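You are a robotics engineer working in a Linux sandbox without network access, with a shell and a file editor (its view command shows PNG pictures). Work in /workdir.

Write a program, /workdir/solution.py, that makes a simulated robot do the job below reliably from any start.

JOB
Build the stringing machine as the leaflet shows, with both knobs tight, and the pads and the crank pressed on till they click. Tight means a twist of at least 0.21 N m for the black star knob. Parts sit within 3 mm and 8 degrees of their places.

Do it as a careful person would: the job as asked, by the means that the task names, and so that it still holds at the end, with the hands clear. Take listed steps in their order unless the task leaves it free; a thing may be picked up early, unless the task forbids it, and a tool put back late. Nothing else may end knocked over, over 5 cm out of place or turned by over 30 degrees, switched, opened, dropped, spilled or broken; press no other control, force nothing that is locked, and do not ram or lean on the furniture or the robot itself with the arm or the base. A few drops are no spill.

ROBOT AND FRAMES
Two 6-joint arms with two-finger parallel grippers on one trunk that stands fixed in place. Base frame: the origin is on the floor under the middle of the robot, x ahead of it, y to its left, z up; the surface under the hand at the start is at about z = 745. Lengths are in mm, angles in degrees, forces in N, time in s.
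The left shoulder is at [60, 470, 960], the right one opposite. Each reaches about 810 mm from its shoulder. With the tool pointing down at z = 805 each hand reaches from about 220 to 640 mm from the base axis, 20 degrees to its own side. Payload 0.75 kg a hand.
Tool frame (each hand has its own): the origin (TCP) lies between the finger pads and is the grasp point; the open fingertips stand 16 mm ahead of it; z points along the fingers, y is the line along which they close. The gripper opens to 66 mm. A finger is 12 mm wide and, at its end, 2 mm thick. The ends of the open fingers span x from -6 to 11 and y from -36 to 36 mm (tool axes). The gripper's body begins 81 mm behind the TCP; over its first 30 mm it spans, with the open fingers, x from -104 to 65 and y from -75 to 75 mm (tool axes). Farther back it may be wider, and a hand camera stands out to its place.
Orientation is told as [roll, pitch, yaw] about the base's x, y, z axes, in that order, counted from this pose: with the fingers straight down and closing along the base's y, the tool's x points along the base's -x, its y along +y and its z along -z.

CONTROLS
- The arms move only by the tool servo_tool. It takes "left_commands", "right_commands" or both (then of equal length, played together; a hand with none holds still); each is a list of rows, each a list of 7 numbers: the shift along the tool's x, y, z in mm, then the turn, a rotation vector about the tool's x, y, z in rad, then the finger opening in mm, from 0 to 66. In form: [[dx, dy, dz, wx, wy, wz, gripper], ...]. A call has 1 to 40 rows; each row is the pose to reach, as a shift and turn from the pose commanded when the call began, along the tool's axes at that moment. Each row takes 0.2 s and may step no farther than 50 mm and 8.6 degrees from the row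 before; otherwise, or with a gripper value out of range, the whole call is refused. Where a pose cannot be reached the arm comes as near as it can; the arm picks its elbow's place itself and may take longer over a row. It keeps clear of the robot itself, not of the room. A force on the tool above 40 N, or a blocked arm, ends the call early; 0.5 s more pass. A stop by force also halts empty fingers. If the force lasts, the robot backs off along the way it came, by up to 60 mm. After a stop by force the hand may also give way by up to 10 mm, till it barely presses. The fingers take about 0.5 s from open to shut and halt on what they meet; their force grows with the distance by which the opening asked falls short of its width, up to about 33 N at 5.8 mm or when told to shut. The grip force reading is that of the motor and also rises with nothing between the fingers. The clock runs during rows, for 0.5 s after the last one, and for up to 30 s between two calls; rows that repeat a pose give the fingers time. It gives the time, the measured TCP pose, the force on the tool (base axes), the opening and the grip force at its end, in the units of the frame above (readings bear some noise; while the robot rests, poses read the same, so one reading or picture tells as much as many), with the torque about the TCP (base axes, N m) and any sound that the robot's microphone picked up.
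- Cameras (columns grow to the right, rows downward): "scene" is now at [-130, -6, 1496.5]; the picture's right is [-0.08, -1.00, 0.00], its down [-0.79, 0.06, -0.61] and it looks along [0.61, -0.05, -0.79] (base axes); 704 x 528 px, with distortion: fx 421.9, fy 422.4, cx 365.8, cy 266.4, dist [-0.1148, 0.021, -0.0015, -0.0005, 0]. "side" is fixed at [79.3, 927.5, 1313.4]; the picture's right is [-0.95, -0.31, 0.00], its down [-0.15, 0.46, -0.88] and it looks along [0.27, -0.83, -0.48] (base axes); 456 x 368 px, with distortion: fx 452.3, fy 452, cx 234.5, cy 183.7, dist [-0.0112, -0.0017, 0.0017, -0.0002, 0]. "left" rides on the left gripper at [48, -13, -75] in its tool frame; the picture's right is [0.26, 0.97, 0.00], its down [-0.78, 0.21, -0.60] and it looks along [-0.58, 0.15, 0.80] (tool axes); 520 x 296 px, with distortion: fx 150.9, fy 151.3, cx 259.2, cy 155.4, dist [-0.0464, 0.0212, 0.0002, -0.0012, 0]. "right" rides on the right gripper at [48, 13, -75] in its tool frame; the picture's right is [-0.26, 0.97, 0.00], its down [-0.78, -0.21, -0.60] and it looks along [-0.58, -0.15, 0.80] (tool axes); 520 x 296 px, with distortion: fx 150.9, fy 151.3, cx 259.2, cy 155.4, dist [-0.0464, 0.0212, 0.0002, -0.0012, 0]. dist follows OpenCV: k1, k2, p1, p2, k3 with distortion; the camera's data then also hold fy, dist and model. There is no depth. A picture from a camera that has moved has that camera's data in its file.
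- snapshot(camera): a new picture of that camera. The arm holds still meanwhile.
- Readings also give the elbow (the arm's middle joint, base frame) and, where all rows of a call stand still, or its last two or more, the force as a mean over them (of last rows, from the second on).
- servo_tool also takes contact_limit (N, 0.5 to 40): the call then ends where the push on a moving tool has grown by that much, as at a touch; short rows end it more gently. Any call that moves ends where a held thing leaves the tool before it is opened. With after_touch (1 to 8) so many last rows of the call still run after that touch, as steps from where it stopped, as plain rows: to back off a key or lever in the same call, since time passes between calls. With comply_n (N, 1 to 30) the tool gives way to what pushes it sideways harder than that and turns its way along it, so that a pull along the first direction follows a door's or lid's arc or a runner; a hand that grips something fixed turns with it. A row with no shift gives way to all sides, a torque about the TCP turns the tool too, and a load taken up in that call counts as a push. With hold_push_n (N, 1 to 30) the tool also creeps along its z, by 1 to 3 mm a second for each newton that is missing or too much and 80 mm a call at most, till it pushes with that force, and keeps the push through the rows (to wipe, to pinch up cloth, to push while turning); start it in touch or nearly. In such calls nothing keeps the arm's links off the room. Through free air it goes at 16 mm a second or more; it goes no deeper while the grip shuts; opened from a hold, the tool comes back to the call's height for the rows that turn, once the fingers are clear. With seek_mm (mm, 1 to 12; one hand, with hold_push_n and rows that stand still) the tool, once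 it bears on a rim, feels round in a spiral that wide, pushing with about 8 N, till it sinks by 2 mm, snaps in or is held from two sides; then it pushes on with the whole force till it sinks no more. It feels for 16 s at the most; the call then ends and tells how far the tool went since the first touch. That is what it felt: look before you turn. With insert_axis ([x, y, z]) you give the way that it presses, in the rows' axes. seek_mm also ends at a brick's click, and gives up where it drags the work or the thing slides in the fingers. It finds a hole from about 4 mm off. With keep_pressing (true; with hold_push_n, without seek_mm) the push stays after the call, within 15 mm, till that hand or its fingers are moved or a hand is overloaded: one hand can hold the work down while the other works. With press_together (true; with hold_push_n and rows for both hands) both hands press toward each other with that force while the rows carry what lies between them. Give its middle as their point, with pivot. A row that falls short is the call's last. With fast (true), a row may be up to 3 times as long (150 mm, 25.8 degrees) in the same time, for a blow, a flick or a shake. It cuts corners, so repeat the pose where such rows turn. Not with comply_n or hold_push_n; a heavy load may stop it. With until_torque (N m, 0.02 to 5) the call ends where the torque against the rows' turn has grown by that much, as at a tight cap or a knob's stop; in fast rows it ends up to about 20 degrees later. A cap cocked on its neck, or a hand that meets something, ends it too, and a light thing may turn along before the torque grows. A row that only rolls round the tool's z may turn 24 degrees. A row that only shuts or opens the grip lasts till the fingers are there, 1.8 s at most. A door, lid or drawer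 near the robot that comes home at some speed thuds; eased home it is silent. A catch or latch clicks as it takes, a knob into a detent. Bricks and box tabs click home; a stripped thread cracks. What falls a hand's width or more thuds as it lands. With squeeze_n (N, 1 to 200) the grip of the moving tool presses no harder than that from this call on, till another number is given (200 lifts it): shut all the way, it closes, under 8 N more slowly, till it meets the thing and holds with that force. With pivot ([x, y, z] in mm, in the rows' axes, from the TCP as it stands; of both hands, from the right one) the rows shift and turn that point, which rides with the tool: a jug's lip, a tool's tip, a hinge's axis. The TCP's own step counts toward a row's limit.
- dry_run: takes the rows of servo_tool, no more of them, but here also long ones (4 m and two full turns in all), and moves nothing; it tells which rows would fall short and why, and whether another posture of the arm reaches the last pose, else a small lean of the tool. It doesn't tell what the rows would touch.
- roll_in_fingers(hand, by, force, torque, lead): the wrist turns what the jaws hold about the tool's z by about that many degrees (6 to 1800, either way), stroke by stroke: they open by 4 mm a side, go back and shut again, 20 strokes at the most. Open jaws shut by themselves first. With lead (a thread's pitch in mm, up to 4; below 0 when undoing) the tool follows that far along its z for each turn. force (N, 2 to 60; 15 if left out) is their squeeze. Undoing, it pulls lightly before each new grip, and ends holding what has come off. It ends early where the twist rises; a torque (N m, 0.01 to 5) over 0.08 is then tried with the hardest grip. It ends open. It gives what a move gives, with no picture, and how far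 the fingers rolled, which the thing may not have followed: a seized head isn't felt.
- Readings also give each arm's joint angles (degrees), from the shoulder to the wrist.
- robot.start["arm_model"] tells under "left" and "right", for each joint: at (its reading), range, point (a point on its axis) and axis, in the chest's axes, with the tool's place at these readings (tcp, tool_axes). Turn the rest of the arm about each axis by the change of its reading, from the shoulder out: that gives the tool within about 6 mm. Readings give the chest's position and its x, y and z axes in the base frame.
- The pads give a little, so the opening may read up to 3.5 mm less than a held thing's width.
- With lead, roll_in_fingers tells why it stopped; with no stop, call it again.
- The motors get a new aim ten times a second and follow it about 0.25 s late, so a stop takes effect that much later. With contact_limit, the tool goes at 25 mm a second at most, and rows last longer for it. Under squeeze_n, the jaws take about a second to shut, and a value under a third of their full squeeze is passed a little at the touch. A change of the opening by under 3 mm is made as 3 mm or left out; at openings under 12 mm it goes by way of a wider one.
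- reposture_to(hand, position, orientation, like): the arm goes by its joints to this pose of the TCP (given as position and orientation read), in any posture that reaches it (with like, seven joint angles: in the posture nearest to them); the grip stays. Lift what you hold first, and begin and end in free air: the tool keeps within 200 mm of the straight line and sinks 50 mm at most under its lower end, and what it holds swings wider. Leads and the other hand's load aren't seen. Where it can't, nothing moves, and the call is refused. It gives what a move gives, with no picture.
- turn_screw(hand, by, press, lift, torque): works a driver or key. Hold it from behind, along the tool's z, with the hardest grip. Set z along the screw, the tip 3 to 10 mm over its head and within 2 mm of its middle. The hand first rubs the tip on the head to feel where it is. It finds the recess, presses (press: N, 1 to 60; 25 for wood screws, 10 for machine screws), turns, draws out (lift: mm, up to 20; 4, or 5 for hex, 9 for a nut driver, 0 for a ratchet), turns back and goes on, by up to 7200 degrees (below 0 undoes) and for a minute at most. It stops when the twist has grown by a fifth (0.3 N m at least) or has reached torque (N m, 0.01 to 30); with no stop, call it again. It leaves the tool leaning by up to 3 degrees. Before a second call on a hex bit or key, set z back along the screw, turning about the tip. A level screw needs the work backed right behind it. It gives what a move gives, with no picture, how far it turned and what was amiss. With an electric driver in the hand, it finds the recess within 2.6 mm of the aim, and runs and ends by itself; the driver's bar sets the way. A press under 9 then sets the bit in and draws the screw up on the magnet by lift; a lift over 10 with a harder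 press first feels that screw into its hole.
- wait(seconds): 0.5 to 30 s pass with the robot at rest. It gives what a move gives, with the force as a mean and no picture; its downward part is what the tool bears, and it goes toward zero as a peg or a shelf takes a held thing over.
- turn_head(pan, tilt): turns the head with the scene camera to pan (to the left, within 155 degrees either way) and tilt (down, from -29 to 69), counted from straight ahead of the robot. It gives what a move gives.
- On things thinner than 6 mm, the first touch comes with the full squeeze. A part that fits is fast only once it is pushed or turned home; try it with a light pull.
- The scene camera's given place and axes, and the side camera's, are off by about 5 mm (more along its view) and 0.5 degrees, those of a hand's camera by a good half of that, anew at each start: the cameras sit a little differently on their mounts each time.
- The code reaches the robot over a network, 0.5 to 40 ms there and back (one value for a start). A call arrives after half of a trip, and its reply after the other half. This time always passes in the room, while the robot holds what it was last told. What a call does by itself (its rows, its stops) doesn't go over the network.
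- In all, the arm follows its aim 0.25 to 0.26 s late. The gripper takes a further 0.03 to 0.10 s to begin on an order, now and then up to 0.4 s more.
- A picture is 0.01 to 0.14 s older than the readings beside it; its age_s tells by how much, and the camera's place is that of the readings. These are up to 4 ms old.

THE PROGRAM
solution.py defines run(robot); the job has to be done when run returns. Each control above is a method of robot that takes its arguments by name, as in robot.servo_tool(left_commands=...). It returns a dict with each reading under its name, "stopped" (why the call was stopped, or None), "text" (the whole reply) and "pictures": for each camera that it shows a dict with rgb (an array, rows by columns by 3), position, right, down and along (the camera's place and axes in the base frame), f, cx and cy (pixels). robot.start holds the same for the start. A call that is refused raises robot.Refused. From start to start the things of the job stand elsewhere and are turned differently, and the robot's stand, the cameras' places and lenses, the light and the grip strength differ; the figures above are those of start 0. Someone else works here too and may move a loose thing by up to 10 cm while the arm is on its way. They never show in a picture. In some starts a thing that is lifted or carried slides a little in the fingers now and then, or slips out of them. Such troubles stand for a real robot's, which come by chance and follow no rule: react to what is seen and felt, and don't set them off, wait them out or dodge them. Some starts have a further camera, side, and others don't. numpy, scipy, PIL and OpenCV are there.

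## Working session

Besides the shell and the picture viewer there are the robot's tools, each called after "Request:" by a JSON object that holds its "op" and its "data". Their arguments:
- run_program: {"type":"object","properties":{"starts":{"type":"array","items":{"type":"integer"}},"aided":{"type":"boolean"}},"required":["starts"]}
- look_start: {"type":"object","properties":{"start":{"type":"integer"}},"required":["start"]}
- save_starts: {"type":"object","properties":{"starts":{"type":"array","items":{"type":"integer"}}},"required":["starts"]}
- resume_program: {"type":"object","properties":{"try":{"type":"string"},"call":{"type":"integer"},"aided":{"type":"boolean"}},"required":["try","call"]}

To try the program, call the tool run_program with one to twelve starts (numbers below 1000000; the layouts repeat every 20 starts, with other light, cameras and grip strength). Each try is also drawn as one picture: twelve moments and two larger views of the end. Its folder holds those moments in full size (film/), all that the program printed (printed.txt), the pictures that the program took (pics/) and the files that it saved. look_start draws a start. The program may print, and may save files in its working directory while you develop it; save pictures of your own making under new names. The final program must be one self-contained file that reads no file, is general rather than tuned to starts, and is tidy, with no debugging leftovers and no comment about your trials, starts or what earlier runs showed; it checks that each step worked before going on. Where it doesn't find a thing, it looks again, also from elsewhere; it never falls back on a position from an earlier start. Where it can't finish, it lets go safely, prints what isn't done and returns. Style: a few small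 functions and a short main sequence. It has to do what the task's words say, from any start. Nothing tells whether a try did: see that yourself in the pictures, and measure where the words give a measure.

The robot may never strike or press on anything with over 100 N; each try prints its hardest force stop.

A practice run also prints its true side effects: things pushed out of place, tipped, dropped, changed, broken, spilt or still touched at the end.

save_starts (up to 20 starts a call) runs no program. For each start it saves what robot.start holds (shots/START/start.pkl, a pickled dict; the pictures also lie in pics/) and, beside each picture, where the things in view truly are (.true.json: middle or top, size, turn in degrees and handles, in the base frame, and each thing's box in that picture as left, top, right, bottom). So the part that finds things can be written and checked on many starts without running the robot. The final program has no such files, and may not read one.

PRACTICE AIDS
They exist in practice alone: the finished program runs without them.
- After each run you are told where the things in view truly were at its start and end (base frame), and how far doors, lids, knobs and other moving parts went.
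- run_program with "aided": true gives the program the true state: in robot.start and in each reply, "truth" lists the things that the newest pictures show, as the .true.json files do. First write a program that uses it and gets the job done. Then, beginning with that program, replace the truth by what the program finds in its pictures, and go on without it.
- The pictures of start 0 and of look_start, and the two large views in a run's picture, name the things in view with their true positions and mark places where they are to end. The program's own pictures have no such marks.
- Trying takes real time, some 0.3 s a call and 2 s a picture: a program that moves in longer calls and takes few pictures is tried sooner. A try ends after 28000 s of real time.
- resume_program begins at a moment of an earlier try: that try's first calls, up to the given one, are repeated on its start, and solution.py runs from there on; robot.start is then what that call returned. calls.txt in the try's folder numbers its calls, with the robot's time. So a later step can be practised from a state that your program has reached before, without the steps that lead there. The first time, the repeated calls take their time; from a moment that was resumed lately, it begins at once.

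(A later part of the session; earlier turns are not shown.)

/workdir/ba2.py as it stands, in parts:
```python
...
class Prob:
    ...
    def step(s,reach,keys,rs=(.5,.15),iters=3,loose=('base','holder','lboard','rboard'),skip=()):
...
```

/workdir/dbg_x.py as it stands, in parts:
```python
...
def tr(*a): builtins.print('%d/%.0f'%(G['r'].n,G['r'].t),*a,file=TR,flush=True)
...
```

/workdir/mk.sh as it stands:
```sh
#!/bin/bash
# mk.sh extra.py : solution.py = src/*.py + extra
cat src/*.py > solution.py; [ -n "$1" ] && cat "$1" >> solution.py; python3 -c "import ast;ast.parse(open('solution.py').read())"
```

```bash
cd /workdir && cat src/h_search.py src/i_plan.py
```

```text
# ---------------------------------------------------------------- finding loose parts

CELL, BINS = 3.0, 8
FLOORS = (TABLE, TABLE + BOARD, TABLE + DECK, TABLE + DECK + 26)


def paints(view, base):
    """For each pixel, how much it looks like each of the parts' colours."""
    if view.paints is not None:
        return view.paints
    red, green, blue = np.moveaxis((view.smooth + 3) / (table_grey(view, base) + 3), 2, 0)
    light = (red + green + blue) / 3

    def over(value, limit, spread):
        return np.clip((value - limit) / spread + 0.5, 0, 1)

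    plain = over(blue / red, 0.68, 0.2) * over(red / blue, 0.75, 0.2) * over(red / green, 0.8, 0.1)
    view.paints = np.dstack([over(red / green, 1.8, 0.4), over(green / blue, 2.15, 0.5) * over(green / red, 0.62, 0.1),
                             over(green / red, 1.25, 0.2) * over(green / blue, 1.2, 0.2), plain * over(-light, -0.55, 0.15),
                             plain * over(light, 0.55, 0.15), over(red / blue, 1.5, 0.3) * over(green / red, 0.6, 0.1)]).astype(np.float16)
    return view.paints


class Evidence:
    """Colours and level edges in a grid of cells over the table, as a mean over several pictures."""

    def __init__(self, world, views, spots, height):
        self.corner = np.r_[spots[:, :2].min(0) - 60, TABLE]
        xs, ys = (np.arange(self.corner[k], spots[:, k].max() + 60, CELL) for k in (0, 1))
        self.grid = np.stack(np.meshgrid(xs, ys, indexing="ij"), -1)
        self.wanted = cKDTree(spots[:, :2]).query(self.grid)[0] < 50
        sums = np.zeros((int(height / CELL) + 1, len(xs), len(ys), 9), np.float32)
        covers = world.furniture[:1] + [part for part in world.built if part.shape is not BAR]
        for view in views:
            layers = np.dstack([paints(view, world.base), view.free_of(covers)]).astype(np.float32)
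            for k, total in enumerate(sums):
                points = level(self.grid[::4, ::4].reshape(-1, 2) + 1.5 * CELL, TABLE + k * CELL)
                rays = points - view.pose[:3, 3]
                span = np.linalg.norm(rays, axis=1)
                worth = np.minimum(view.focal[0] / span, 0.7) ** 2 * np.clip(-rays[:, 2] / span * 2 - 0.9, 0, 1)
                coarse = np.c_[view.pixels(points), worth].reshape(*self.grid[::4, ::4].shape[:2], 3).astype(np.float32)
                fine = cv2.resize(coarse, None, fx=4, fy=4)[:len(xs), :len(ys)]
                where = np.ascontiguousarray(fine[..., :2])
                colours = cv2.remap(view.smooth, where, None, cv2.INTER_LINEAR, borderMode=cv2.BORDER_REPLICATE)
                shares = np.dstack([cv2.remap(part, where, None, cv2.INTER_LINEAR) for part in (layers[..., :4], layers[..., 4:])])
                total += np.dstack([shares[..., :6], *self.steps(colours), 1 + 0 * fine[..., 2]]) * (shares[..., 6:] * fine[..., 2:])
        means = np.moveaxis(sums[..., :8] / (sums[..., 8:] + 0.08), -1, 0)
        turns = np.arange(BINS, dtype=np.float32) * 2 * np.pi / BINS
        self.maps = np.array([*means[:6], *(means[6] * np.cos(t) + means[7] * np.sin(t) for t in turns)], np.float32)

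    @staticmethod
    def steps(colours):
        """The strength of the edges times the cosine and the sine of twice their heading."""
        dx, dy = (cv2.Sobel(np.sqrt(colours), cv2.CV_32F, *order) for order in ((0, 1), (1, 0)))
        xx, yy, xy = (cv2.transform(a * b, np.ones((1, 3))) for a, b in ((dx, dx), (dy, dy), (dx, dy)))
        return (yy - xx) / (xx + yy + 12), -2 * xy / (xx + yy + 12)

    def score(self, kind, at):
        """How well the part fits at each cell, set at the given pose from there."""
        shape, turn = kind.shape, at[:3, :3]
        tangents = shape.tangents @ turn.T
        rows = np.flatnonzero(shape.sharp & (abs(tangents[:, 2]) < 0.3) & (np.maximum(shape.n0 @ turn[2], shape.n1 @ turn[2]) > 0.7))
        rows = rows[shape.hides(turn[2] * 1e3, shape.points[rows]) == 0]
        rows = rows[::len(rows) // 70 + 1]
        headings = np.round(np.arctan2(tangents[rows, 1], tangents[rows, 0]) / np.pi * BINS).astype(int) % BINS
        halo = carry(at, kind.halo)
        worth = 0.4 if kind.colour in (PALE, BROWN) else 1.0
        total = np.zeros(self.grid.shape[:2], np.float32)
        for points, channels, weight in ((carry(at, shape.points[rows]), 6 + headings, len(rows) / (len(rows) + 20)),
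                                         (carry(at, kind.core), [kind.colour] * 99, worth),
                                         (halo[halo[:, 2] > 0], [kind.colour] * 99, -worth * (worth == 1))):
            for (i, j, k), channel in zip(np.round(points / CELL).astype(int), channels):
                cut = self.maps[channel, min(k, self.maps.shape[1] - 1), max(i, 0):, max(j, 0):]
                part = total[max(-i, 0):, max(-j, 0):][:len(cut), :cut.shape[1]]
                part += cut[:len(part), :part.shape[1]] * np.float32(weight / len(points))
        return total

    def likely(self, kind, floors, count):
        """For the best few places, the best pose in each way of lying."""
        tries = []
        for rest in kind.rests:
            period = 360 / kind.turns if abs(rest[2, 2]) > 0.9 else 360
            yaws = np.arange(0, period, min(20, 330 / kind.shape.radius) if period > 15 else period)
            poses = [laid(kind.shape, spin(Z * yaw * DEG) @ rest, floor - TABLE) for yaw in yaws for floor in floors]
            scores = np.array([self.score(kind, at) for at in poses])
            tries.append((scores.max(0), scores.argmax(0), poses))
        best, places = np.where(self.wanted, np.max([t[0] for t in tries], 0), -9), []
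        for _ in range(count):
            apart = np.linalg.norm(self.grid - self.grid[np.unravel_index(best.argmax(), best.shape)], axis=2)
            cells = [np.unravel_index(np.where(apart < 12, scores, -9).argmax(), apart.shape) for scores, _, _ in tries]
            places += [shifted(poses[which[cell]], np.r_[self.grid[cell], TABLE])
                       for cell, (scores, which, poses) in zip(cells, tries) if scores[cell] > max(0.75 * best.max(), 0.4)]
            best[apart < max(16, 0.5 * kind.shape.radius)] = -9
        return places

    def rule_out(self, part):
        """Nothing else lies where this part does."""
        points = carry(part.pose, part.shape.points)[:, :2]
        self.wanted &= cKDTree(points).query(self.grid, distance_upper_bound=9)[0] > 8


def laid(shape, axes, floor):
    """The pose with these axes that has the shape's middle over the origin and its lowest point on the floor."""
    return pose(np.r_[-(axes @ shape.middle)[:2], floor - (shape.corners @ axes[2]).min()], axes)


def leanings(world, shape, at):
    """The pose set down on what is under it: as it is and, across an edge, also tipped toward the lower side."""
    middle, ways = carry(at, shape.middle), level(circle(1), 0)
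    heights = world.ground(middle + ways * min(shape.radius, 50))
    downhill = unit((heights.mean() - heights) @ ways)
    poses = []
    for tilt in (0, 8, 18, 30)[:1 + 2 * (np.ptp(heights) > 0) + (np.ptp(heights) > 20)]:
        turned = pose(middle) @ pose(axes=spin(np.cross(Z, downhill) * tilt * DEG)) @ pose(-middle) @ at
        points = carry(turned, shape.points)
        poses.append(shifted(turned, Z * (world.ground(points) - points[:, 2]).max()))
    return poses + [at] if abs(poses[0][2, 3] - at[2, 3]) > 3 else poses


def bore_on_top(pad, views, blockers):
    """Above zero if the pictures show the dark bore in the pad's top end rather than in its foot."""
    votes = 0.0
    for view, (height, sign) in itertools.product(views, ((0, -1), (20, 1))):
        points = carry(pad.pose, level(np.r_[circle(1.5, sides=8), circle(6.2, sides=8)], height))
        sight, pixels = view.pose[:3, 3] - points[0], view.pixels(points)
        if view.inside(pixels).all() and view.unhidden(points, blockers + view.blockers).all():
            middle, rim = np.median(view.colours(pixels)[:, 0].reshape(2, 8), axis=1)
            votes += sign * (0.78 - middle / (rim + 1)) * max(sign * pad.pose[:3, 2] @ unit(sight) - 0.3, 0) / (sight @ sight)
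    return votes


def refit(world, part, views):
    """Fits a loose part to several pictures, lays it exactly level if it nearly is, and notes its merit."""
    kind, blockers = part.kind, world.things([part]) + world.furniture[:1]
    part.guess, part.sure = part.pose, sureness([6, 6, 4], [10, 10, 15])
    fit(views, [part], blockers, (5, 3, 2, 1.5), still=True)
    if (kind.reversible and part.pose[2, 2] < 0) or (kind.name == "pad" and bore_on_top(part, views, blockers) > 0):
        part.pose = part.pose @ pose(2 * part.shape.middle, ON_HEAD)
    axes = part.pose[:3, :3]
    up = max((like[:3, :3] @ rest[2] for rest in kind.rests for like in kind.likes), key=lambda up: up @ axes[2])
    floor = min(FLOORS, key=lambda z: abs(z - carry(part.pose, part.shape.corners)[:, 2].min()))
    even = shifted(laid(part.shape, spin(np.cross(axes @ up, Z)) @ axes, floor), part.middle() * [1, 1, 0])
    part.even = abs(carry(even - part.pose, part.shape.corners)[:, 2]).max() < 2.6 + part.shape.radius / 80
    if part.even:
        part.pose = part.guess = even
        part.sure = sureness([4, 4, 0.05], [0.05, 0.05, 10])
        fit(views, [part], blockers, (2, 1.5), still=True)
    part.sure, part.merit = None, merit(world, part, views)
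    part.pose = shifted(part.pose, Z * max(0, TABLE - carry(part.pose, part.shape.corners)[:, 2].min()))
    return part


def merit(world, part, views):
    """How well the pictures bear the part out, in its edges and its colour; 0 to 1."""
    blockers = world.things([part, *world.boards]) + world.furniture[:1]
    borne, shown = agreement(views, [part], blockers)
    core, shares = carry(part.pose, part.kind.core), [0.5]
    for view in views:
        pixels = view.pixels(core)
        column, row = pixels[view.inside(pixels) & view.unhidden(core, blockers + view.blockers)].round().astype(int).T
        shares += list(paints(view, world.base)[row, column, part.kind.colour].astype(float))
    return borne / (shown + 3) * min(1, 0.4 + np.mean(shares))


def improved(world, part, views):
    """The part refitted, also turned by quarters about its thickest piece or slid along its length if that fits better."""
    best, centre = refit(world, Part(part.kind, part.pose), views), pose(part.kind.core.mean(0))
    changes = [centre @ pose(axes=spin(turn * 90 * DEG)) @ inverse(centre) for turn in (X, -X, Y, -Y, 2 * X, 2 * Y, Z / 3)
               if len(part.kind.rests) > 1] + [pose(X * by) for by in (-30, -20, -10, 10, 20, 30) if part.shape is BAR]
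    for _ in range(2):
        start = best
        for change in changes:
            best = max(best, refit(world, Part(part.kind, start.pose @ change), views), key=lambda p: p.merit)
        if best.merit < start.merit + 0.03:
            break
    return best


def best_views(views, spot, count=6):
    views = [view for view in views if view.inside(view.pixels(spot[None]), 8)[0] and view.unhidden(spot[None], view.blockers)[0]]
    return sorted(views, key=lambda view: np.sum((view.pose[:3, 3] - spot) ** 2) ** 1.5
                  / view.focal[0] ** 2 / max(view.pose[2, 3] - spot[2], 1))[:count]


def has_room(world, part):
    core = carry(part.pose, part.kind.core)
    return all(other.shape.distance(carry(inverse(other.pose), core), 0) > -1.5 for other in world.things())


def find_parts(world, views, spots, floors=FLOORS[:2]):
    """Adds to the loose parts those that are missing and that the views show near the spots."""
    evidence = Evidence(world, views, spots, max(floors) - TABLE + 48)
    for part in world.loose:
        evidence.rule_out(part)
    for kind in filter(world.lacking, KINDS.values()):
        found = []
        for at in evidence.likely(kind, floors, world.lacking(kind) + 2):
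            seen = best_views(views, carry(at, kind.shape.middle))
            found += [refit(world, Part(kind, start), seen) for start in leanings(world, kind.shape, at) if seen]
        for part in sorted(found, key=lambda p: -p.merit):
            if world.lacking(kind) and part.merit > 0.3 and has_room(world, part):
                part = part if part.plain() else improved(world, part, best_views(views, part.middle()))
                if part.merit > 0.42 and has_room(world, part):
                    world.loose.append(part)
                    evidence.rule_out(part)


# ---------------------------------------------------------------- choosing grips

HAND_CORNERS = np.vstack([carry(body.pose, body.shape.corners) for body in hand_at(np.eye(4), 50)])
HAND_CORNERS = HAND_CORNERS[ConvexHull(HAND_CORNERS).vertices]


def backed_off(tool, by):
    """The tool raised within the plane of its fingers."""
    return shifted(tool, by * unit(Z - tool[2, 1] * tool[:3, 1]))


def lifting(tool, by):
    """The hand at the tool pose and raised from there."""
    return hand_at(tool, 50) + hand_at(backed_off(tool, by), 50)


def strain(joints, load=0.0):
    """A cost for postures near the joints' ends or with the arm stretched, the more so under a load."""
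    spare, bend = leeway(joints), joints[..., 2] / DEG
    cost = np.maximum(0, 1 - spare / 20) ** 2 * 8 + abs(joints[..., 5]) / 3
    return np.where(spare > 0, cost + np.maximum(0, 55 - bend) / 8 + load * np.maximum(0, 78 - bend) / 20, np.inf)


def crowding(hand, other_hand):
    apart = clearance(hand, other_hand, 55)
    return (55 - apart) ** 2 / 200 if apart > 18 else np.inf


class Station:
    """A place for a part in its equally good poses, and the cost of each arm's each grip there.

    The costs first count the arm's posture only; check adds what the things nearby take of the room.
    beside holds the other hand, if that will be near; swings are headings in degrees that will do as well.
    """

    def __init__(self, world, part, at, rise, taking, side=0, beside=(), grips=None, swings=(0,)):
        self.world, self.part, self.taking, self.beside = world, part, taking, beside
        self.grips = grips or part.kind.grips
        self.poses = np.concatenate([at @ flat(0, 0, 0, swing * DEG) @ part.kind.likes for swing in swings])
        self.tools = self.poses[:, None] @ self.grips.poses
        lean = np.degrees(np.arccos(np.clip(-self.tools[..., 2, 2], -1, 1)))
        lowest = (self.tools[..., 2, :3] @ HAND_CORNERS.T).min(-1) + self.tools[..., 2, 3]
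        fair = (lean < 72) & (lowest > TABLE + 0.8) & (abs(self.tools[..., 2, 1]) < 0.6)
        self.costs, self.openings = np.full((2, *lean.shape), np.inf), {}
        for costs, arm in zip(self.costs, world.arms):
            if arm.side * side >= 0:
                low, high = (arm.joints_to(self.tools[fair] + pose(Z * up) - np.eye(4)) for up in (0, rise))
                costs[fair] = np.maximum(strain(low, self.grips.load), strain(high, self.grips.load)) + (lean[fair] / 22) ** 2
                costs += self.grips.load * max(0, (arm.reach(at) - 560) / 4 if taking else (arm.reach(at) - 600) / 20)
        self.costs += np.repeat(np.sqrt(np.abs(swings)) * 0.7, part.kind.turns)[:, None]

    def check(self, index):
        """Finds the best opening for one arm, pose and grip, and charges for a lack of room."""
        world, tool, best = self.world, self.tools[index[1:]], (np.inf, None)
        own, others = [Body(self.part.shape, self.poses[index[1]])], [b for b in world.loose if b is not self.part]
        for extra, charge in ((18, 0), (12, 1), (7, 4)) if self.taking else ((9, 0),):
            opening = min(self.grips.widths[index[2]] + extra, OPEN)
            housing, *fingers = hand_at(tool, opening)
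            wide = world.room([housing], [self.part], 16)
            flanks = [finger for up in (3, 12, 24) for finger in hand_at(backed_off(tool, up), opening)[1:]]
            beside = world.room(flanks, [self.part], 3.8) if wide > 4 else 0
            if beside > 1.5 and world.room(fingers, [self.part], 1) > 0.6 and clearance(flanks, own, 2) > 1:
                around = clearance(fingers, others, 8)
                best = min(best, (charge + (16 - wide) ** 2 / 20 + (3.8 - beside) * 3 + (8 - around) ** 2 / 8, opening))
            if wide <= 4 or best[0] <= charge + 1:
                break
        barred = best[1] is not None and not all(world.arms[index[0]].may_go(backed_off(tool, up)) for up in (0, 60))
        self.costs[index] += best[0] + crowding(lifting(tool, 50), self.beside) + 60 * barred + world.staleness(tool)
        self.openings[index] = best[1]

    def choice(self, arm, grip):
        return arm, int(self.costs[arm, :, grip].argmin()), grip

    def best(self, *others):
        """The cheapest arm, pose and grip, counting their costs at the other stations too."""
        while True:
            costs = self.costs + sum(other.costs for other in others)
            index = tuple(map(int, np.unravel_index(costs.argmin(), costs.shape)))
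            if np.isinf(costs[index]):
                raise Setback(f"no hand can get at the {self.part.kind.name}")
            unchecked = [station for station in (self, *others) if index not in station.openings]
            if not unchecked:
                return index
            unchecked[0].check(index)


def free_spots(world, part, near):
    """Level places with room round them: the nearest to the given spot and a few more, spread out."""
    spots = table_spots(world, spacing=25)
    local = carry(inverse(world.base.pose), spots)
    spots = spots[(abs(local[:, :2] - [60, -35]) < [460, 165]).all(1) & (spots[:, 0] > 250)]
    rim = level(circle(min(part.shape.radius, 90) + 12, sides=12), 0)
    spots = np.array([np.r_[spot[:2], world.ground(spot + rim)[0]] for spot in spots if not np.ptp(world.ground(spot + rim))])
    things = np.vstack([carry(b.pose, b.shape.points) for b in world.things([part, *world.boards]) + world.furniture])
    gaps = cKDTree(things[:, :2]).query(spots[:, :2])[0] - part.shape.radius
    chosen = []
    for k in np.argsort(np.linalg.norm(spots - near, axis=1) / 8 - np.minimum(gaps, 70)):
        if gaps[k] > 12 and len(chosen) < 7 and all(np.linalg.norm(spots[k] - other) > 70 + 15 * len(chosen) for other in chosen):
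            chosen.append(spots[k])
    return chosen


def stops_for(world, part, near, **options):
    """Stations where the part can be set down and taken anew."""
    kind, stops = part.kind, []
    for spot, rest in itertools.product(free_spots(world, part, near), kind.steady_rests):
        period = 360 // kind.turns if abs(rest[2, 2]) > 0.9 else 360
        for yaw in range(0, period, 30):
            at = shifted(laid(kind.shape, spin(Z * yaw * DEG) @ rest, 0), spot)
            if kind.shape.radius < 90 or world.room([Body(kind.shape, shifted(at, Z * 12))], [part], 10) > 9:
                stops.append(Station(world, part, at, 55, True, **options))
    return stops


def best_chain(source, goal, stops):
    """The cost and the cheapest legs (from, to, arm, grip) that take a part to its goal, set down at stops on the way."""
    costs = source.grips.costs
    least = {station: station.costs.min(1) for station in (source, goal, *stops)}
    while True:
        ahead = [(least[goal] + costs, None)]
        table = np.array([least[stop] for stop in stops])
        for _ in range(2 if stops else 0):
            onward = table + (table + ahead[-1][0]).min((1, 2), keepdims=True) + 8
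            ahead.append((onward.min(0) + costs / 4, onward.argmin(0)))
        totals = [(least[source] + cost).min() for cost, _ in ahead]
        if np.isinf(min(totals)):
            return np.inf, []
        legs, here = [], source
        for cost, via in ahead[int(np.argmin(totals))::-1]:
            arm, grip = np.unravel_index((least[here] + cost).argmin(), cost.shape)
            legs.append((here, goal if via is None else stops[via[arm, grip]], int(arm), int(grip)))
            here = legs[-1][1]
        unchecked = [(station, station.choice(*leg[2:])) for leg in legs for station in leg[:2]
                     if station.choice(*leg[2:]) not in station.openings]
        if not unchecked:
            return min(totals), legs
        station, index = unchecked[0]
        station.check(index)
        least[station] = station.costs.min(1)


def next_leg(world, part, goal):
    """The first leg of the part's way to its goal, and the cost of the whole way."""
    source = Station(world, part, part.pose, 60, True)
    cost, legs = best_chain(source, goal, [])
    if cost > 18:
        cost, legs = best_chain(source, goal, stops_for(world, part, part.middle()))
    return cost, legs


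def drawn_back(tool, by):
    """The tool raised and drawn back along its fingers."""
    return shifted(tool, by * unit(Z - tool[:3, 2]))


def poke_at(world, arm, spot, keep_off=(), without=()):
    """The cost and the tool pose that set the shut fingertips on the spot, well away from the bodies in keep_off."""
    choices, best = [], (np.inf, None)
    for out, aside, roll in itertools.product(range(-6, 67, 6), range(-40, 41, 10), range(-165, 166, 30)):
        axes = hand_axes(arm, spot, out, aside, roll)
        tips = np.array([[x, y, FINGER_TIP] for x in (1, 10.5) for y in (2, -2)]) @ axes.T
        tool = pose(spot - tips[tips[:, 2] < tips[:, 2].min() + 1].mean(0), axes)
        cost = strain(arm.joints_to(np.array([tool, drawn_back(tool, 40)]))).max()
        choices.append((cost + (np.arccos(-axes[2, 2]) / (25 * DEG)) ** 2 + world.staleness(tool), tool))
    for cost, tool in sorted(choices, key=lambda choice: choice[0]):
        if cost >= best[0]:
            break
        housing, *fingers = hand_at(shifted(tool, Z * 5), 0)
        wide = world.room([housing], without, 25)
        if wide > 10 and world.room(fingers, without, 5) > 3.5:
            cost += (25 - wide) ** 2 / 40 + (40 - clearance([housing, *fingers], keep_off, 40)) ** 2 / 200
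            best = min(best, (cost, tool), key=lambda choice: choice[0])
    return best


def holding_pose(world, arm, work):
    """Where the arm can hold the bar down so that it doesn't tip while the other hand presses at work, or None."""
    beyond_pin = carry(inverse(world.base.pose), work)[0] > 0
    spots = [(-22, 0, DECK + 26)] if beyond_pin else [(28, 0, DECK + 26), (*BUSH, DECK + 45.7)]
    for spot in carry(world.base.pose, spots):
        tool = poke_at(world, arm, spot, [Body(WORK_ROOM, pose(work))])[1]
        if tool is not None:
            return tool
    return None


class Strokes:
    """A way for a hand to turn a knob clockwise round its stud, through span degrees at a time."""

    STEP, SPARE, OPENING = 6.0, 18.0, 48.0

    def __init__(self, seat, lean, span):
        axes = spin(Y * lean * DEG) @ POINTING_DOWN
        self.seat, self.span = seat, span
        self.grip = pose(-axes @ [PAD_MIDDLE, 0, FINGER_TIP - 9], axes)
        self.grip[2, 3] = 9.5 - (FINGER @ axes[2]).min()

    def tool(self, angle, height):
        return self.seat @ flat(0, 0, height, -angle * DEG) @ self.grip

    def arc(self, start, end, height):
        count = int(np.ceil(abs(end - start) / self.STEP))
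        return np.array([self.tool(angle, height) for angle in np.linspace(start, end, count + 1)])

    def angle(self, tool):
        turn = -yaw_of(inverse(self.seat) @ tool @ inverse(self.grip)) / DEG
        return self.span / 2 + wrapped(turn - self.span / 2, 360)

    def swept(self):
        tools = (*self.arc(0, self.span + self.SPARE, 0)[::3], self.tool(0, 45))
        return [body for tool in tools for body in hand_at(tool, self.OPENING)]


def plan_strokes(world, arm, knob, seat, beside):
    """The best strokes for a knob at its seat that keep clear of the other hand beside it."""
    choices = []
    for span, lean, start in itertools.product((180, 120, 60), range(-48, 49, 8), range(0, 360, 10)):
        strokes = Strokes(seat @ flat(0, 0, 0, start * DEG), lean, span)
        joints = arm.joints_to(np.array([strokes.tool(0, 45), *strokes.arc(0, span + strokes.SPARE, 8)]))
        haste = abs(np.diff(joints[1:], axis=0)).max() / DEG
        if haste < 20:
            choices.append((strain(joints).max() + (lean / 14) ** 2 + 600 / span + 3 * max(haste - 14, 0), strokes))
    best = (np.inf, None)
    for cost, strokes in sorted(choices, key=lambda choice: choice[0]):
        if cost + 1 >= best[0]:
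            break
        if world.room(strokes.swept(), [knob], 3) > 2:
            best = min(best, (cost + crowding(strokes.swept(), beside), strokes), key=lambda choice: choice[0])
    if best[1] is None:
        raise Setback("no way to turn the knob was found")
    return best[1]
```

```bash
cd /workdir && cat > xe.py <<'EOF'

import os as _os
_START=int(_os.getcwd().split('start')[-1]) if 'start' in _os.getcwd() else -1
if _START in (104,105,111):
    _press2,_set_on2=press,set_on
    def set_on(w,arm,step,like):
        G['skip']=step.clicks
        try: return _set_on2(w,arm,step,like)
        finally: G['skip']=False
    def press(arm,limit):
        if G.get('skip'):
            tr('SKIPPED press');return
        return _press2(arm,limit)
EOF
cat dbg.py xe.py > dbg_x.py; ./mk.sh dbg_x.py; wc solution.py; cat t38.py
```

```text
  2308  14012 116306 solution.py
import re,glob,collections,numpy as np
F=collections.defaultdict(list);Hh=collections.defaultdict(list)
for r in sorted(glob.glob('runs/04[0-9]_*')+glob.glob('runs/05[1-9]_*')):
    kind=None;snap=False;L=open(r+'/trace.txt').readlines() if glob.glob(r+'/trace.txt') else []
    for i,l in enumerate(L):
        m=re.search(r'===== (\w+)',l)
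        if m: kind=m[1];snap=False;hist=[]
        if kind not in('pad','crank'): continue
        if re.search('heard:.*(snap|click)',l):
            snap=True;m=re.search(r'bear \w+ 3 F\[(.*?)\]',L[i+1])
            if m: F[kind].append(float(m[1].split()[2]))
            else: print('   snap elsewhere',r,l.strip(),'|',L[i+1].strip()[:80])
        m=re.search(r' press (\w+)',l)
        if m: hist.append(m[1][0]+(re.search(r'F\[(.*?)\]',L[i-1]) or [0,''])[1])
        m=re.search(r'gauge (pad|crank) (\S+) \[(.*?)\] m \S+ T\[(.*?)\] y\S+ t(\d+)',l)
        if m:
            h=float(m[3].split()[2])+float(m[4].split()[2])
            if snap: Hh[kind].append((float(m[2]),h))
            if not snap or len(hist)>1: print(r[5:],l.split()[0],kind,'snap' if snap else 'NO',m[2],'true %.1f'%h,'t',m[5],hist[-1:])
for k in F: print(k,len(F[k]),np.percentile(F[k],[0,10,50,90,100]),np.percentile(Hh[k],[0,5,50,95,100],axis=0).T)
```

Request:
{"op": "run_program", "data": {"starts": [104,105,111], "aided": true}}

```text
start 104: the program ran to its end; ended at 3347 s after 1276 calls; force stops 0; side effects: none; picture: runs/053_start104/film.png
truly, at the start (base frame, mm): white bearing ring middle [370.0, 141.0, 757.0], turned -6.0 degrees; turntable bar middle [442.0, -166.0, 786.0], turned 75.0 degrees; yellow lock pin middle [500.0, 289.0, 775.0], turned 88.0 degrees; black tower middle [569.0, 318.0, 776.0], turned 107.0 degrees; support fork middle [656.0, 195.0, 765.0], turned 178.0 degrees; black tower middle [523.0, -568.0, 776.0], turned 86.0 degrees; support fork middle [683.0, -527.0, 765.0], turned -120.0 degrees; toothed wheel middle [427.0, -423.0, 759.0], turned 86.0 degrees; green string drum middle [522.0, -428.0, 771.0], turned 86.0 degrees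; black star knob middle [458.0, 220.0, 765.0], turned 0.0 degrees; red side pad middle [383.0, 302.0, 764.0], turned 16.0 degrees; red side pad middle [415.0, 220.0, 764.0], turned 57.0 degrees; black star knob middle [484.0, -507.0, 765.0], turned 27.0 degrees; red side pad middle [387.0, -513.0, 764.0], turned -89.0 degrees; red side pad middle [391.0, -473.0, 764.0], turned -14.0 degrees; winding crank middle [440.0, -590.0, 762.0], turned 101.0 degrees
truly, at the end (base frame, mm): white bearing ring middle [586.0, -75.0, 785.0], turned -80.0 degrees; turntable bar middle [585.0, -74.0, 832.0], turned 90.0 degrees; yellow lock pin middle [585.0, -135.0, 804.0], turned 127.0 degrees; black tower middle [585.0, 75.0, 827.0], turned -180.0 degrees; support fork middle [585.0, 66.0, 861.0], turned -90.0 degrees; black tower middle [586.0, -225.0, 827.0], turned 90.0 degrees; support fork middle [586.0, -216.0, 861.0], turned 90.0 degrees; toothed wheel middle [586.0, -311.0, 829.0], turned 98.0 degrees; green string drum middle [586.0, -311.0, 851.0], turned 93.0 degrees; black star knob middle [585.0, 76.0, 871.0], turned 66.0 degrees; red side pad middle [656.0, 33.0, 870.0], turned 113.0 degrees; red side pad middle [516.0, 33.0, 870.0], turned 137.0 degrees; black star knob middle [585.0, -224.0, 871.0], turned 65.0 degrees; red side pad middle [516.0, -183.0, 870.0], turned -6.0 degrees; red side pad middle [656.0, -183.0, 870.0], turned -128.0 degrees; winding crank middle [586.0, -336.0, 889.0], turned -90.0 degrees
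1276 the stringing machine is built
calls 1276 robot 3347 s real 2055 s MB 451

start 105: the program ran to its end; ended at 2790 s after 1023 calls; force stops 0; side effects: none; picture: runs/053_start105/film.png
truly, at the start (base frame, mm): white bearing ring middle [425.0, 144.0, 760.0], turned -97.0 degrees; turntable bar middle [279.0, -162.0, 786.0], turned -77.0 degrees; yellow lock pin middle [298.0, 225.0, 775.0], turned 64.0 degrees; black tower middle [380.0, 343.0, 773.0], turned 95.0 degrees; support fork middle [567.0, 290.0, 765.0], turned 79.0 degrees; black tower middle [399.0, -560.0, 776.0], turned 86.0 degrees; support fork middle [526.0, -590.0, 765.0], turned 121.0 degrees; toothed wheel middle [291.0, -420.0, 759.0], turned -58.0 degrees; green string drum middle [399.0, -420.0, 771.0], turned 86.0 degrees; black star knob middle [254.0, 135.0, 765.0], turned -110.0 degrees; red side pad middle [313.0, 139.0, 764.0], turned 57.0 degrees; red side pad middle [352.0, 235.0, 764.0], turned 111.0 degrees; black star knob middle [399.0, -491.0, 765.0], turned 86.0 degrees; red side pad middle [238.0, -577.0, 764.0], turned 117.0 degrees; red side pad middle [240.0, -508.0, 764.0], turned 176.0 degrees; winding crank middle [331.0, -583.0, 764.0], turned -20.0 degrees
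truly, at the end (base frame, mm): white bearing ring middle [436.0, -75.0, 785.0], turned -71.0 degrees; turntable bar middle [437.0, -74.0, 832.0], turned -90.0 degrees; yellow lock pin middle [437.0, -135.0, 804.0], turned -75.0 degrees; black tower middle [437.0, 75.0, 827.0], turned -90.0 degrees; support fork middle [437.0, 66.0, 861.0], turned -90.0 degrees; black tower middle [436.0, -224.0, 827.0], turned 0.0 degrees; support fork middle [436.0, -216.0, 861.0], turned 90.0 degrees; toothed wheel middle [436.0, -312.0, 829.0], turned -46.0 degrees; green string drum middle [436.0, -313.0, 851.0], turned 112.0 degrees; black star knob middle [437.0, 76.0, 871.0], turned -57.0 degrees; red side pad middle [367.0, 33.0, 870.0], turned -42.0 degrees; red side pad middle [507.0, 33.0, 870.0], turned -107.0 degrees; black star knob middle [436.0, -224.0, 871.0], turned 65.0 degrees; red side pad middle [366.0, -183.0, 870.0], turned 83.0 degrees; red side pad middle [506.0, -183.0, 870.0], turned 167.0 degrees; winding crank middle [436.0, -337.0, 889.0], turned -90.0 degrees
1023 the stringing machine is built
calls 1023 robot 2790 s real 1795 s MB 428

start 111: the program ran to its end; ended at 3405 s after 1278 calls; force stops 0; side effects: none; picture: runs/053_start111/film.png
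truly, at the start (base frame, mm): white bearing ring middle [485.0, 331.0, 760.0], turned 151.0 degrees; turntable bar middle [381.0, 66.0, 786.0], turned -105.0 degrees; yellow lock pin middle [375.0, 353.0, 775.0], turned 135.0 degrees; black tower middle [448.0, 415.0, 776.0], turned -3.0 degrees; support fork middle [673.0, 414.0, 765.0], turned 120.0 degrees; black tower middle [490.0, -428.0, 776.0], turned 86.0 degrees; support fork middle [653.0, -375.0, 765.0], turned 64.0 degrees; toothed wheel middle [407.0, -308.0, 759.0], turned 84.0 degrees; green string drum middle [490.0, -289.0, 771.0], turned 86.0 degrees; black star knob middle [391.0, 274.0, 757.0], turned -92.0 degrees; red side pad middle [516.0, 426.0, 764.0], turned -162.0 degrees; red side pad middle [334.0, 443.0, 764.0], turned -30.0 degrees; black star knob middle [490.0, -360.0, 765.0], turned 86.0 degrees; red side pad middle [356.0, -421.0, 764.0], turned 86.0 degrees; red side pad middle [310.0, -280.0, 754.0], turned 83.0 degrees; winding crank middle [421.0, -390.0, 774.0], turned -94.0 degrees
truly, at the end (base frame, mm): white bearing ring middle [536.0, 75.0, 785.0], turned -113.0 degrees; turntable bar middle [537.0, 75.0, 832.0], turned -90.0 degrees; yellow lock pin middle [537.0, 15.0, 804.0], turned -109.0 degrees; black tower middle [536.0, 225.0, 827.0], turned 1.0 degrees; support fork middle [536.0, 217.0, 861.0], turned -89.0 degrees; black tower middle [537.0, -74.0, 827.0], turned 0.0 degrees; support fork middle [537.0, -65.0, 861.0], turned 90.0 degrees; toothed wheel middle [536.0, -161.0, 829.0], turned -132.0 degrees; green string drum middle [536.0, -162.0, 851.0], turned 91.0 degrees; black star knob middle [536.0, 225.0, 871.0], turned -117.0 degrees; red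 side pad middle [466.0, 183.0, 870.0], turned 154.0 degrees; red side pad middle [606.0, 184.0, 870.0], turned -134.0 degrees; black star knob middle [538.0, -75.0, 871.0], turned 1.0 degrees; red side pad middle [467.0, -32.0, 870.0], turned 54.0 degrees; red side pad middle [607.0, -32.0, 870.0], turned -34.0 degrees; winding crank middle [536.0, -186.0, 889.0], turned -90.0 degrees
1278 the stringing machine is built
calls 1278 robot 3405 s real 2100 s MB 476
```

```bash
cd /workdir; for s in 104 105 111; do echo "== $s"; awk '/===== pad/{p=1} p' runs/053_start$s/trace.txt | grep -E "=====|SKIPPED|heard|press|gauge (pad|crank)|PRINT" | cut -c1-150; done
```

```text
== 104
871/2368 ===== pad
896/2425 SKIPPED press
902/2435 gauge pad 3.1 [ 0.1  0.2  3.1 -0.  -0.   0. ] m 0.62 T[ 0.6 -1.5 -1.1] y-5 t0
913/2456    > heard: snap
914/2458  press None F[7.6 3.3 8.1]
919/2468 gauge pad 0.1 [ 0.3  0.1 -0.  -0.   0.  -0.1] m 0.59 T[-0.1 -0.1  1.1] y-8 t0
919/2468 ===== pad
944/2529 SKIPPED press
950/2541 gauge pad 1.5 [ 0.7 -0.9  0.   0.   0.   0.2] m 0.60 T[ 0.4 -1.5  2. ] y-131 t0
960/2561    > heard: snap
961/2562  press None F[-6.  -3.5  2.7]
966/2572 gauge pad 0.7 [ 0.3 -0.4  0.   0.   0.   0.1] m 0.60 T[ 0.2 -1.2  1.1] y-129 t0
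966/2572 ===== pad
1020/2684 SKIPPED press
1030/2713 gauge pad 2.2 [ 0.5  0.6  0.  -0.   0.   0. ] m 0.67 T[ 0.6 -0.8  2. ] y114 t0
1046/2771    > heard: snap
1047/2772  press None F[-15.8  12.6   3. ]
1056/2801 gauge pad -0.2 [-0.7 -0.1  0.   0.  -0.  -0.1] m 0.38 T[-0.4 -0.2  1.1] y115 t0
1056/2801 ===== pad
1090/2884 SKIPPED press
1099/2908 gauge pad 1.4 [ 0.3 -0.5  0.   0.   0.  -0.2] m 0.67 T[ 0.3 -1.6  2.1] y139 t0
1114/2955    > heard: snap
1115/2956  press None F[-0.1  0.2  4.7]
1123/2979 gauge pad 0.2 [ 0.1 -0.  -0.   0.  -0.   0. ] m 0.65 T[ 1.1 -0.6  1.1] y138 t0
1123/2979 ===== wheel
1147/3038 ===== drum
1171/3085 ===== crank
1223/3210 SKIPPED press
1229/3223 gauge crank 0.9 [-0.3  0.4  0.   0.  -0.   0.6] m 0.65 T[-0.9 -0.4  1.5] y-90 t0
1239/3244    > heard: snap
1240/3245  press None F[-11.1  -3.1   1. ]
1245/3258 gauge crank 0.1 [-0.1 -0.   0.   0.  -0.   0.3] m 0.64 T[-0.4 -0.2  0.5] y-90 t0
1270/3321 ===== pin
1276/3347 PRINT the stringing machine is built
== 105
535/1640 ===== pad
622/1723 SKIPPED press
632/1753 gauge pad 0.8 [ 0.   0.6  0.  -0.   0.   0.1] m 0.57 T[-6.1  0.   2. ] y81 t0
648/1804    > heard: snap
649/1805  press None F[-0.8 -1.6  6.7]
658/1832 gauge pad -0.3 [-0.2  0.2 -0.  -0.  -0.  -0.1] m 0.54 T[-6.3  0.5  1.1] y81 t0
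658/1832 ===== pad
699/1928 SKIPPED press
709/1956 gauge pad 1.9 [-0.1 -0.1  0.   0.   0.  -0. ] m 0.57 T[-5.  -1.7  2. ] y165 t0
725/2004    > heard: snap
726/2005  press None F[3.6 2.3 7.6]
735/2034 gauge pad 0.9 [ 0.4 -0.   0.   0.   0.   0.1] m 0.51 T[-4.5 -2.7  1.1] y165 t0
735/2034 ===== pad
771/2136 SKIPPED press
781/2161 gauge pad 2.3 [ 0.1  0.1  0.  -0.   0.   0.1] m 0.62 T[-3.7 -1.3  2. ] y-108 t0
797/2212    > heard: snap
798/2213  press None F[-0.2  0.   6.2]
807/2241 gauge pad -0.1 [-0.4 -0.  -0.   0.  -0.  -0.1] m 0.67 T[-3.5 -1.5  1. ] y-108 t0
807/2241 ===== pad
848/2329 SKIPPED press
858/2354 gauge pad 2.3 [ 0.4 -0.3  0.   0.   0.  -0. ] m 0.62 T[-1.9 -0.1  2.1] y-43 t0
873/2402    > heard: snap
874/2403  press None F[ 3.2 -3.   6.9]
883/2427 gauge pad 1.0 [ 0.2 -0.2  0.   0.  -0.   0. ] m 0.62 T[-2.5  0.   1.1] y-43 t0
883/2427 ===== wheel
907/2486 ===== drum
926/2528 ===== crank
975/2652 SKIPPED press
981/2663 gauge crank 1.3 [-0.2 -0.3  0.   0.   0.  -0.2] m 0.62 T[-5.8 -1.8  1.5] y-90 t0
991/2685    > heard: snap
992/2686  press None F[2.  0.2 6.7]
997/2696 gauge crank 1.3 [-0.4 -0.2  0.   0.  -0.   0.2] m 0.59 T[-6.1 -1.9  0.5] y-90 t0
1017/2765 ===== pin
1023/2790 PRINT the stringing machine is built
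== 111
755/2076 ===== pad
794/2180 SKIPPED press
804/2207 gauge pad 1.9 [ 0.9  0.7  0.  -0.   0.   0.1] m 0.63 T[0.5 8.5 2.1] y52 t0
821/2260    > heard: snap
822/2261  press None F[3.1 2.1 4.1]
831/2288 gauge pad 0.5 [ 0.5  0.5  0.  -0.   0.   0.1] m 0.63 T[-0.3  8.5  1.1] y52 t0
831/2288 ===== pad
952/2526 SKIPPED press
962/2555 gauge pad 1.7 [-0.  -0.5  0.   0.   0.  -0.1] m 0.70 T[-0.6 11.7  2. ] y-37 t0
981/2615    > heard: snap
982/2616  press None F[1.7 1.6 4.9]
991/2642 gauge pad 1.3 [ 0.5 -0.   0.  -0.   0.  -0.1] m 0.71 T[-0.  11.1  1. ] y-35 t0
991/2642 ===== pad
1029/2761 SKIPPED press
1039/2792 gauge pad 2.6 [ 0.9  1.2  0.  -0.   0.  -0.2] m 0.63 T[-4.7 12.1  2. ] y-135 t0
1055/2846    > heard: snap
1056/2847  press None F[-5.9  3.7  4. ]
1065/2876 gauge pad 1.2 [ 0.3 -0.   0.   0.   0.  -0.1] m 0.65 T[-5.  12.8  1.1] y-135 t0
1065/2876 ===== pad
1106/2967 SKIPPED press
1116/2997 gauge pad 2.4 [ 0.6  0.   0.  -0.   0.   0.1] m 0.66 T[-5.2 10.   2.1] y153 t0
1132/3047    > heard: snap
1133/3048  press None F[-6.   4.8  5.6]
1142/3074 gauge pad 0.3 [ 0.4  0.1  0.   0.  -0.   0. ] m 0.64 T[-5.8  8.6  1.1] y153 t0
1142/3074 ===== wheel
1170/3148 ===== drum
1198/3208 ===== crank
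1229/3268 SKIPPED press
1235/3278 gauge crank 1.7 [ 0.2 -0.2  0.   0.  -0.   0.1] m 0.68 T[3.6 9.7 1.5] y-90 t0
1246/3300    > heard: snap
1247/3301  press None F[5.3 4.7 5.7]
1252/3312 gauge crank -0.1 [ 0.2 -0.3 -0.   0.  -0.   0.6] m 0.68 T[ 3.5 10.7  0.5] y-90 t0
1272/3373 ===== pin
1278/3405 PRINT the stringing machine is built
```

View /workdir/runs/053_start111/film.png

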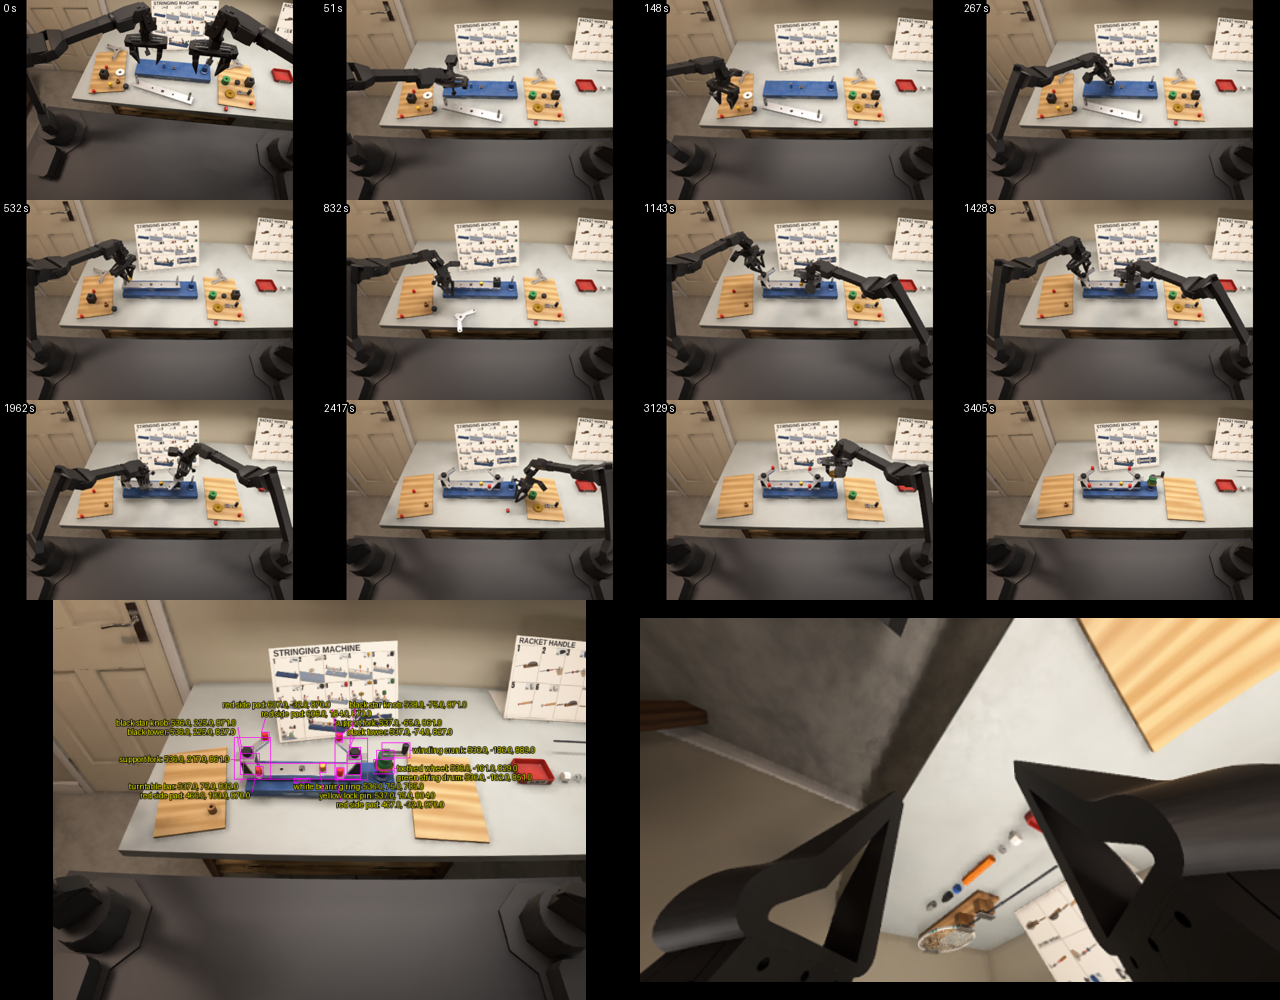

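```bash
cd /workdir && rm -rf src_bak8 && cp -r src src_bak8 && ./mk.sh; wc solution.py; grep -n "#" solution.py; grep -n -i -E "truth|open\(|pickle|start[0-9]|trial[s ]|debug" solution.py | head -30; python3 -m pyflakes solution.py 2>&1 | head; md5sum solution.py
```

```text
  2193  13514 108266 solution.py
13:# ---------------------------------------------------------------- poses (4 x 4 matrices, mm)
77:# ---------------------------------------------------------------- shapes made of convex solids
189:# ---------------------------------------------------------------- pictures and edge fitting
391:# ---------------------------------------------------------------- the arms' kinematics
450:# ---------------------------------------------------------------- the things of the job
512:# ---------------------------------------------------------------- an arm that learns its own errors
749:# ---------------------------------------------------------------- the machine's base as a landmark
880:# ---------------------------------------------------------------- the workplace and moves through it
1095:# ---------------------------------------------------------------- kinds of parts and where to take them
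1173:# ---------------------------------------------------------------- finding loose parts
1380:# ---------------------------------------------------------------- choosing grips
1613:# ---------------------------------------------------------------- the leaflet
1616:TIGHT = 0.62  # N m as read, of which up to 0.2 are the joints' friction
1674:# ---------------------------------------------------------------- taking and setting down
1882:# ---------------------------------------------------------------- building
1884:DRIFT = -0.7 * Y  # how the left hand strays as it comes down and bears; the right one strays the other way
1024:            trial = Body(BASE, self.base.pose @ flat(x, y, 0, turn * DEG), sureness([8, 8, 0.05], [0.05, 0.05, 3]))
1998:        trial = Part(step.kind, step.seat(world) @ flat(0, 0, height, turn * DEG))
python3.13: No module named pyflakes
cd05c7ed1a1707b05f4f93643457f753  solution.py
```

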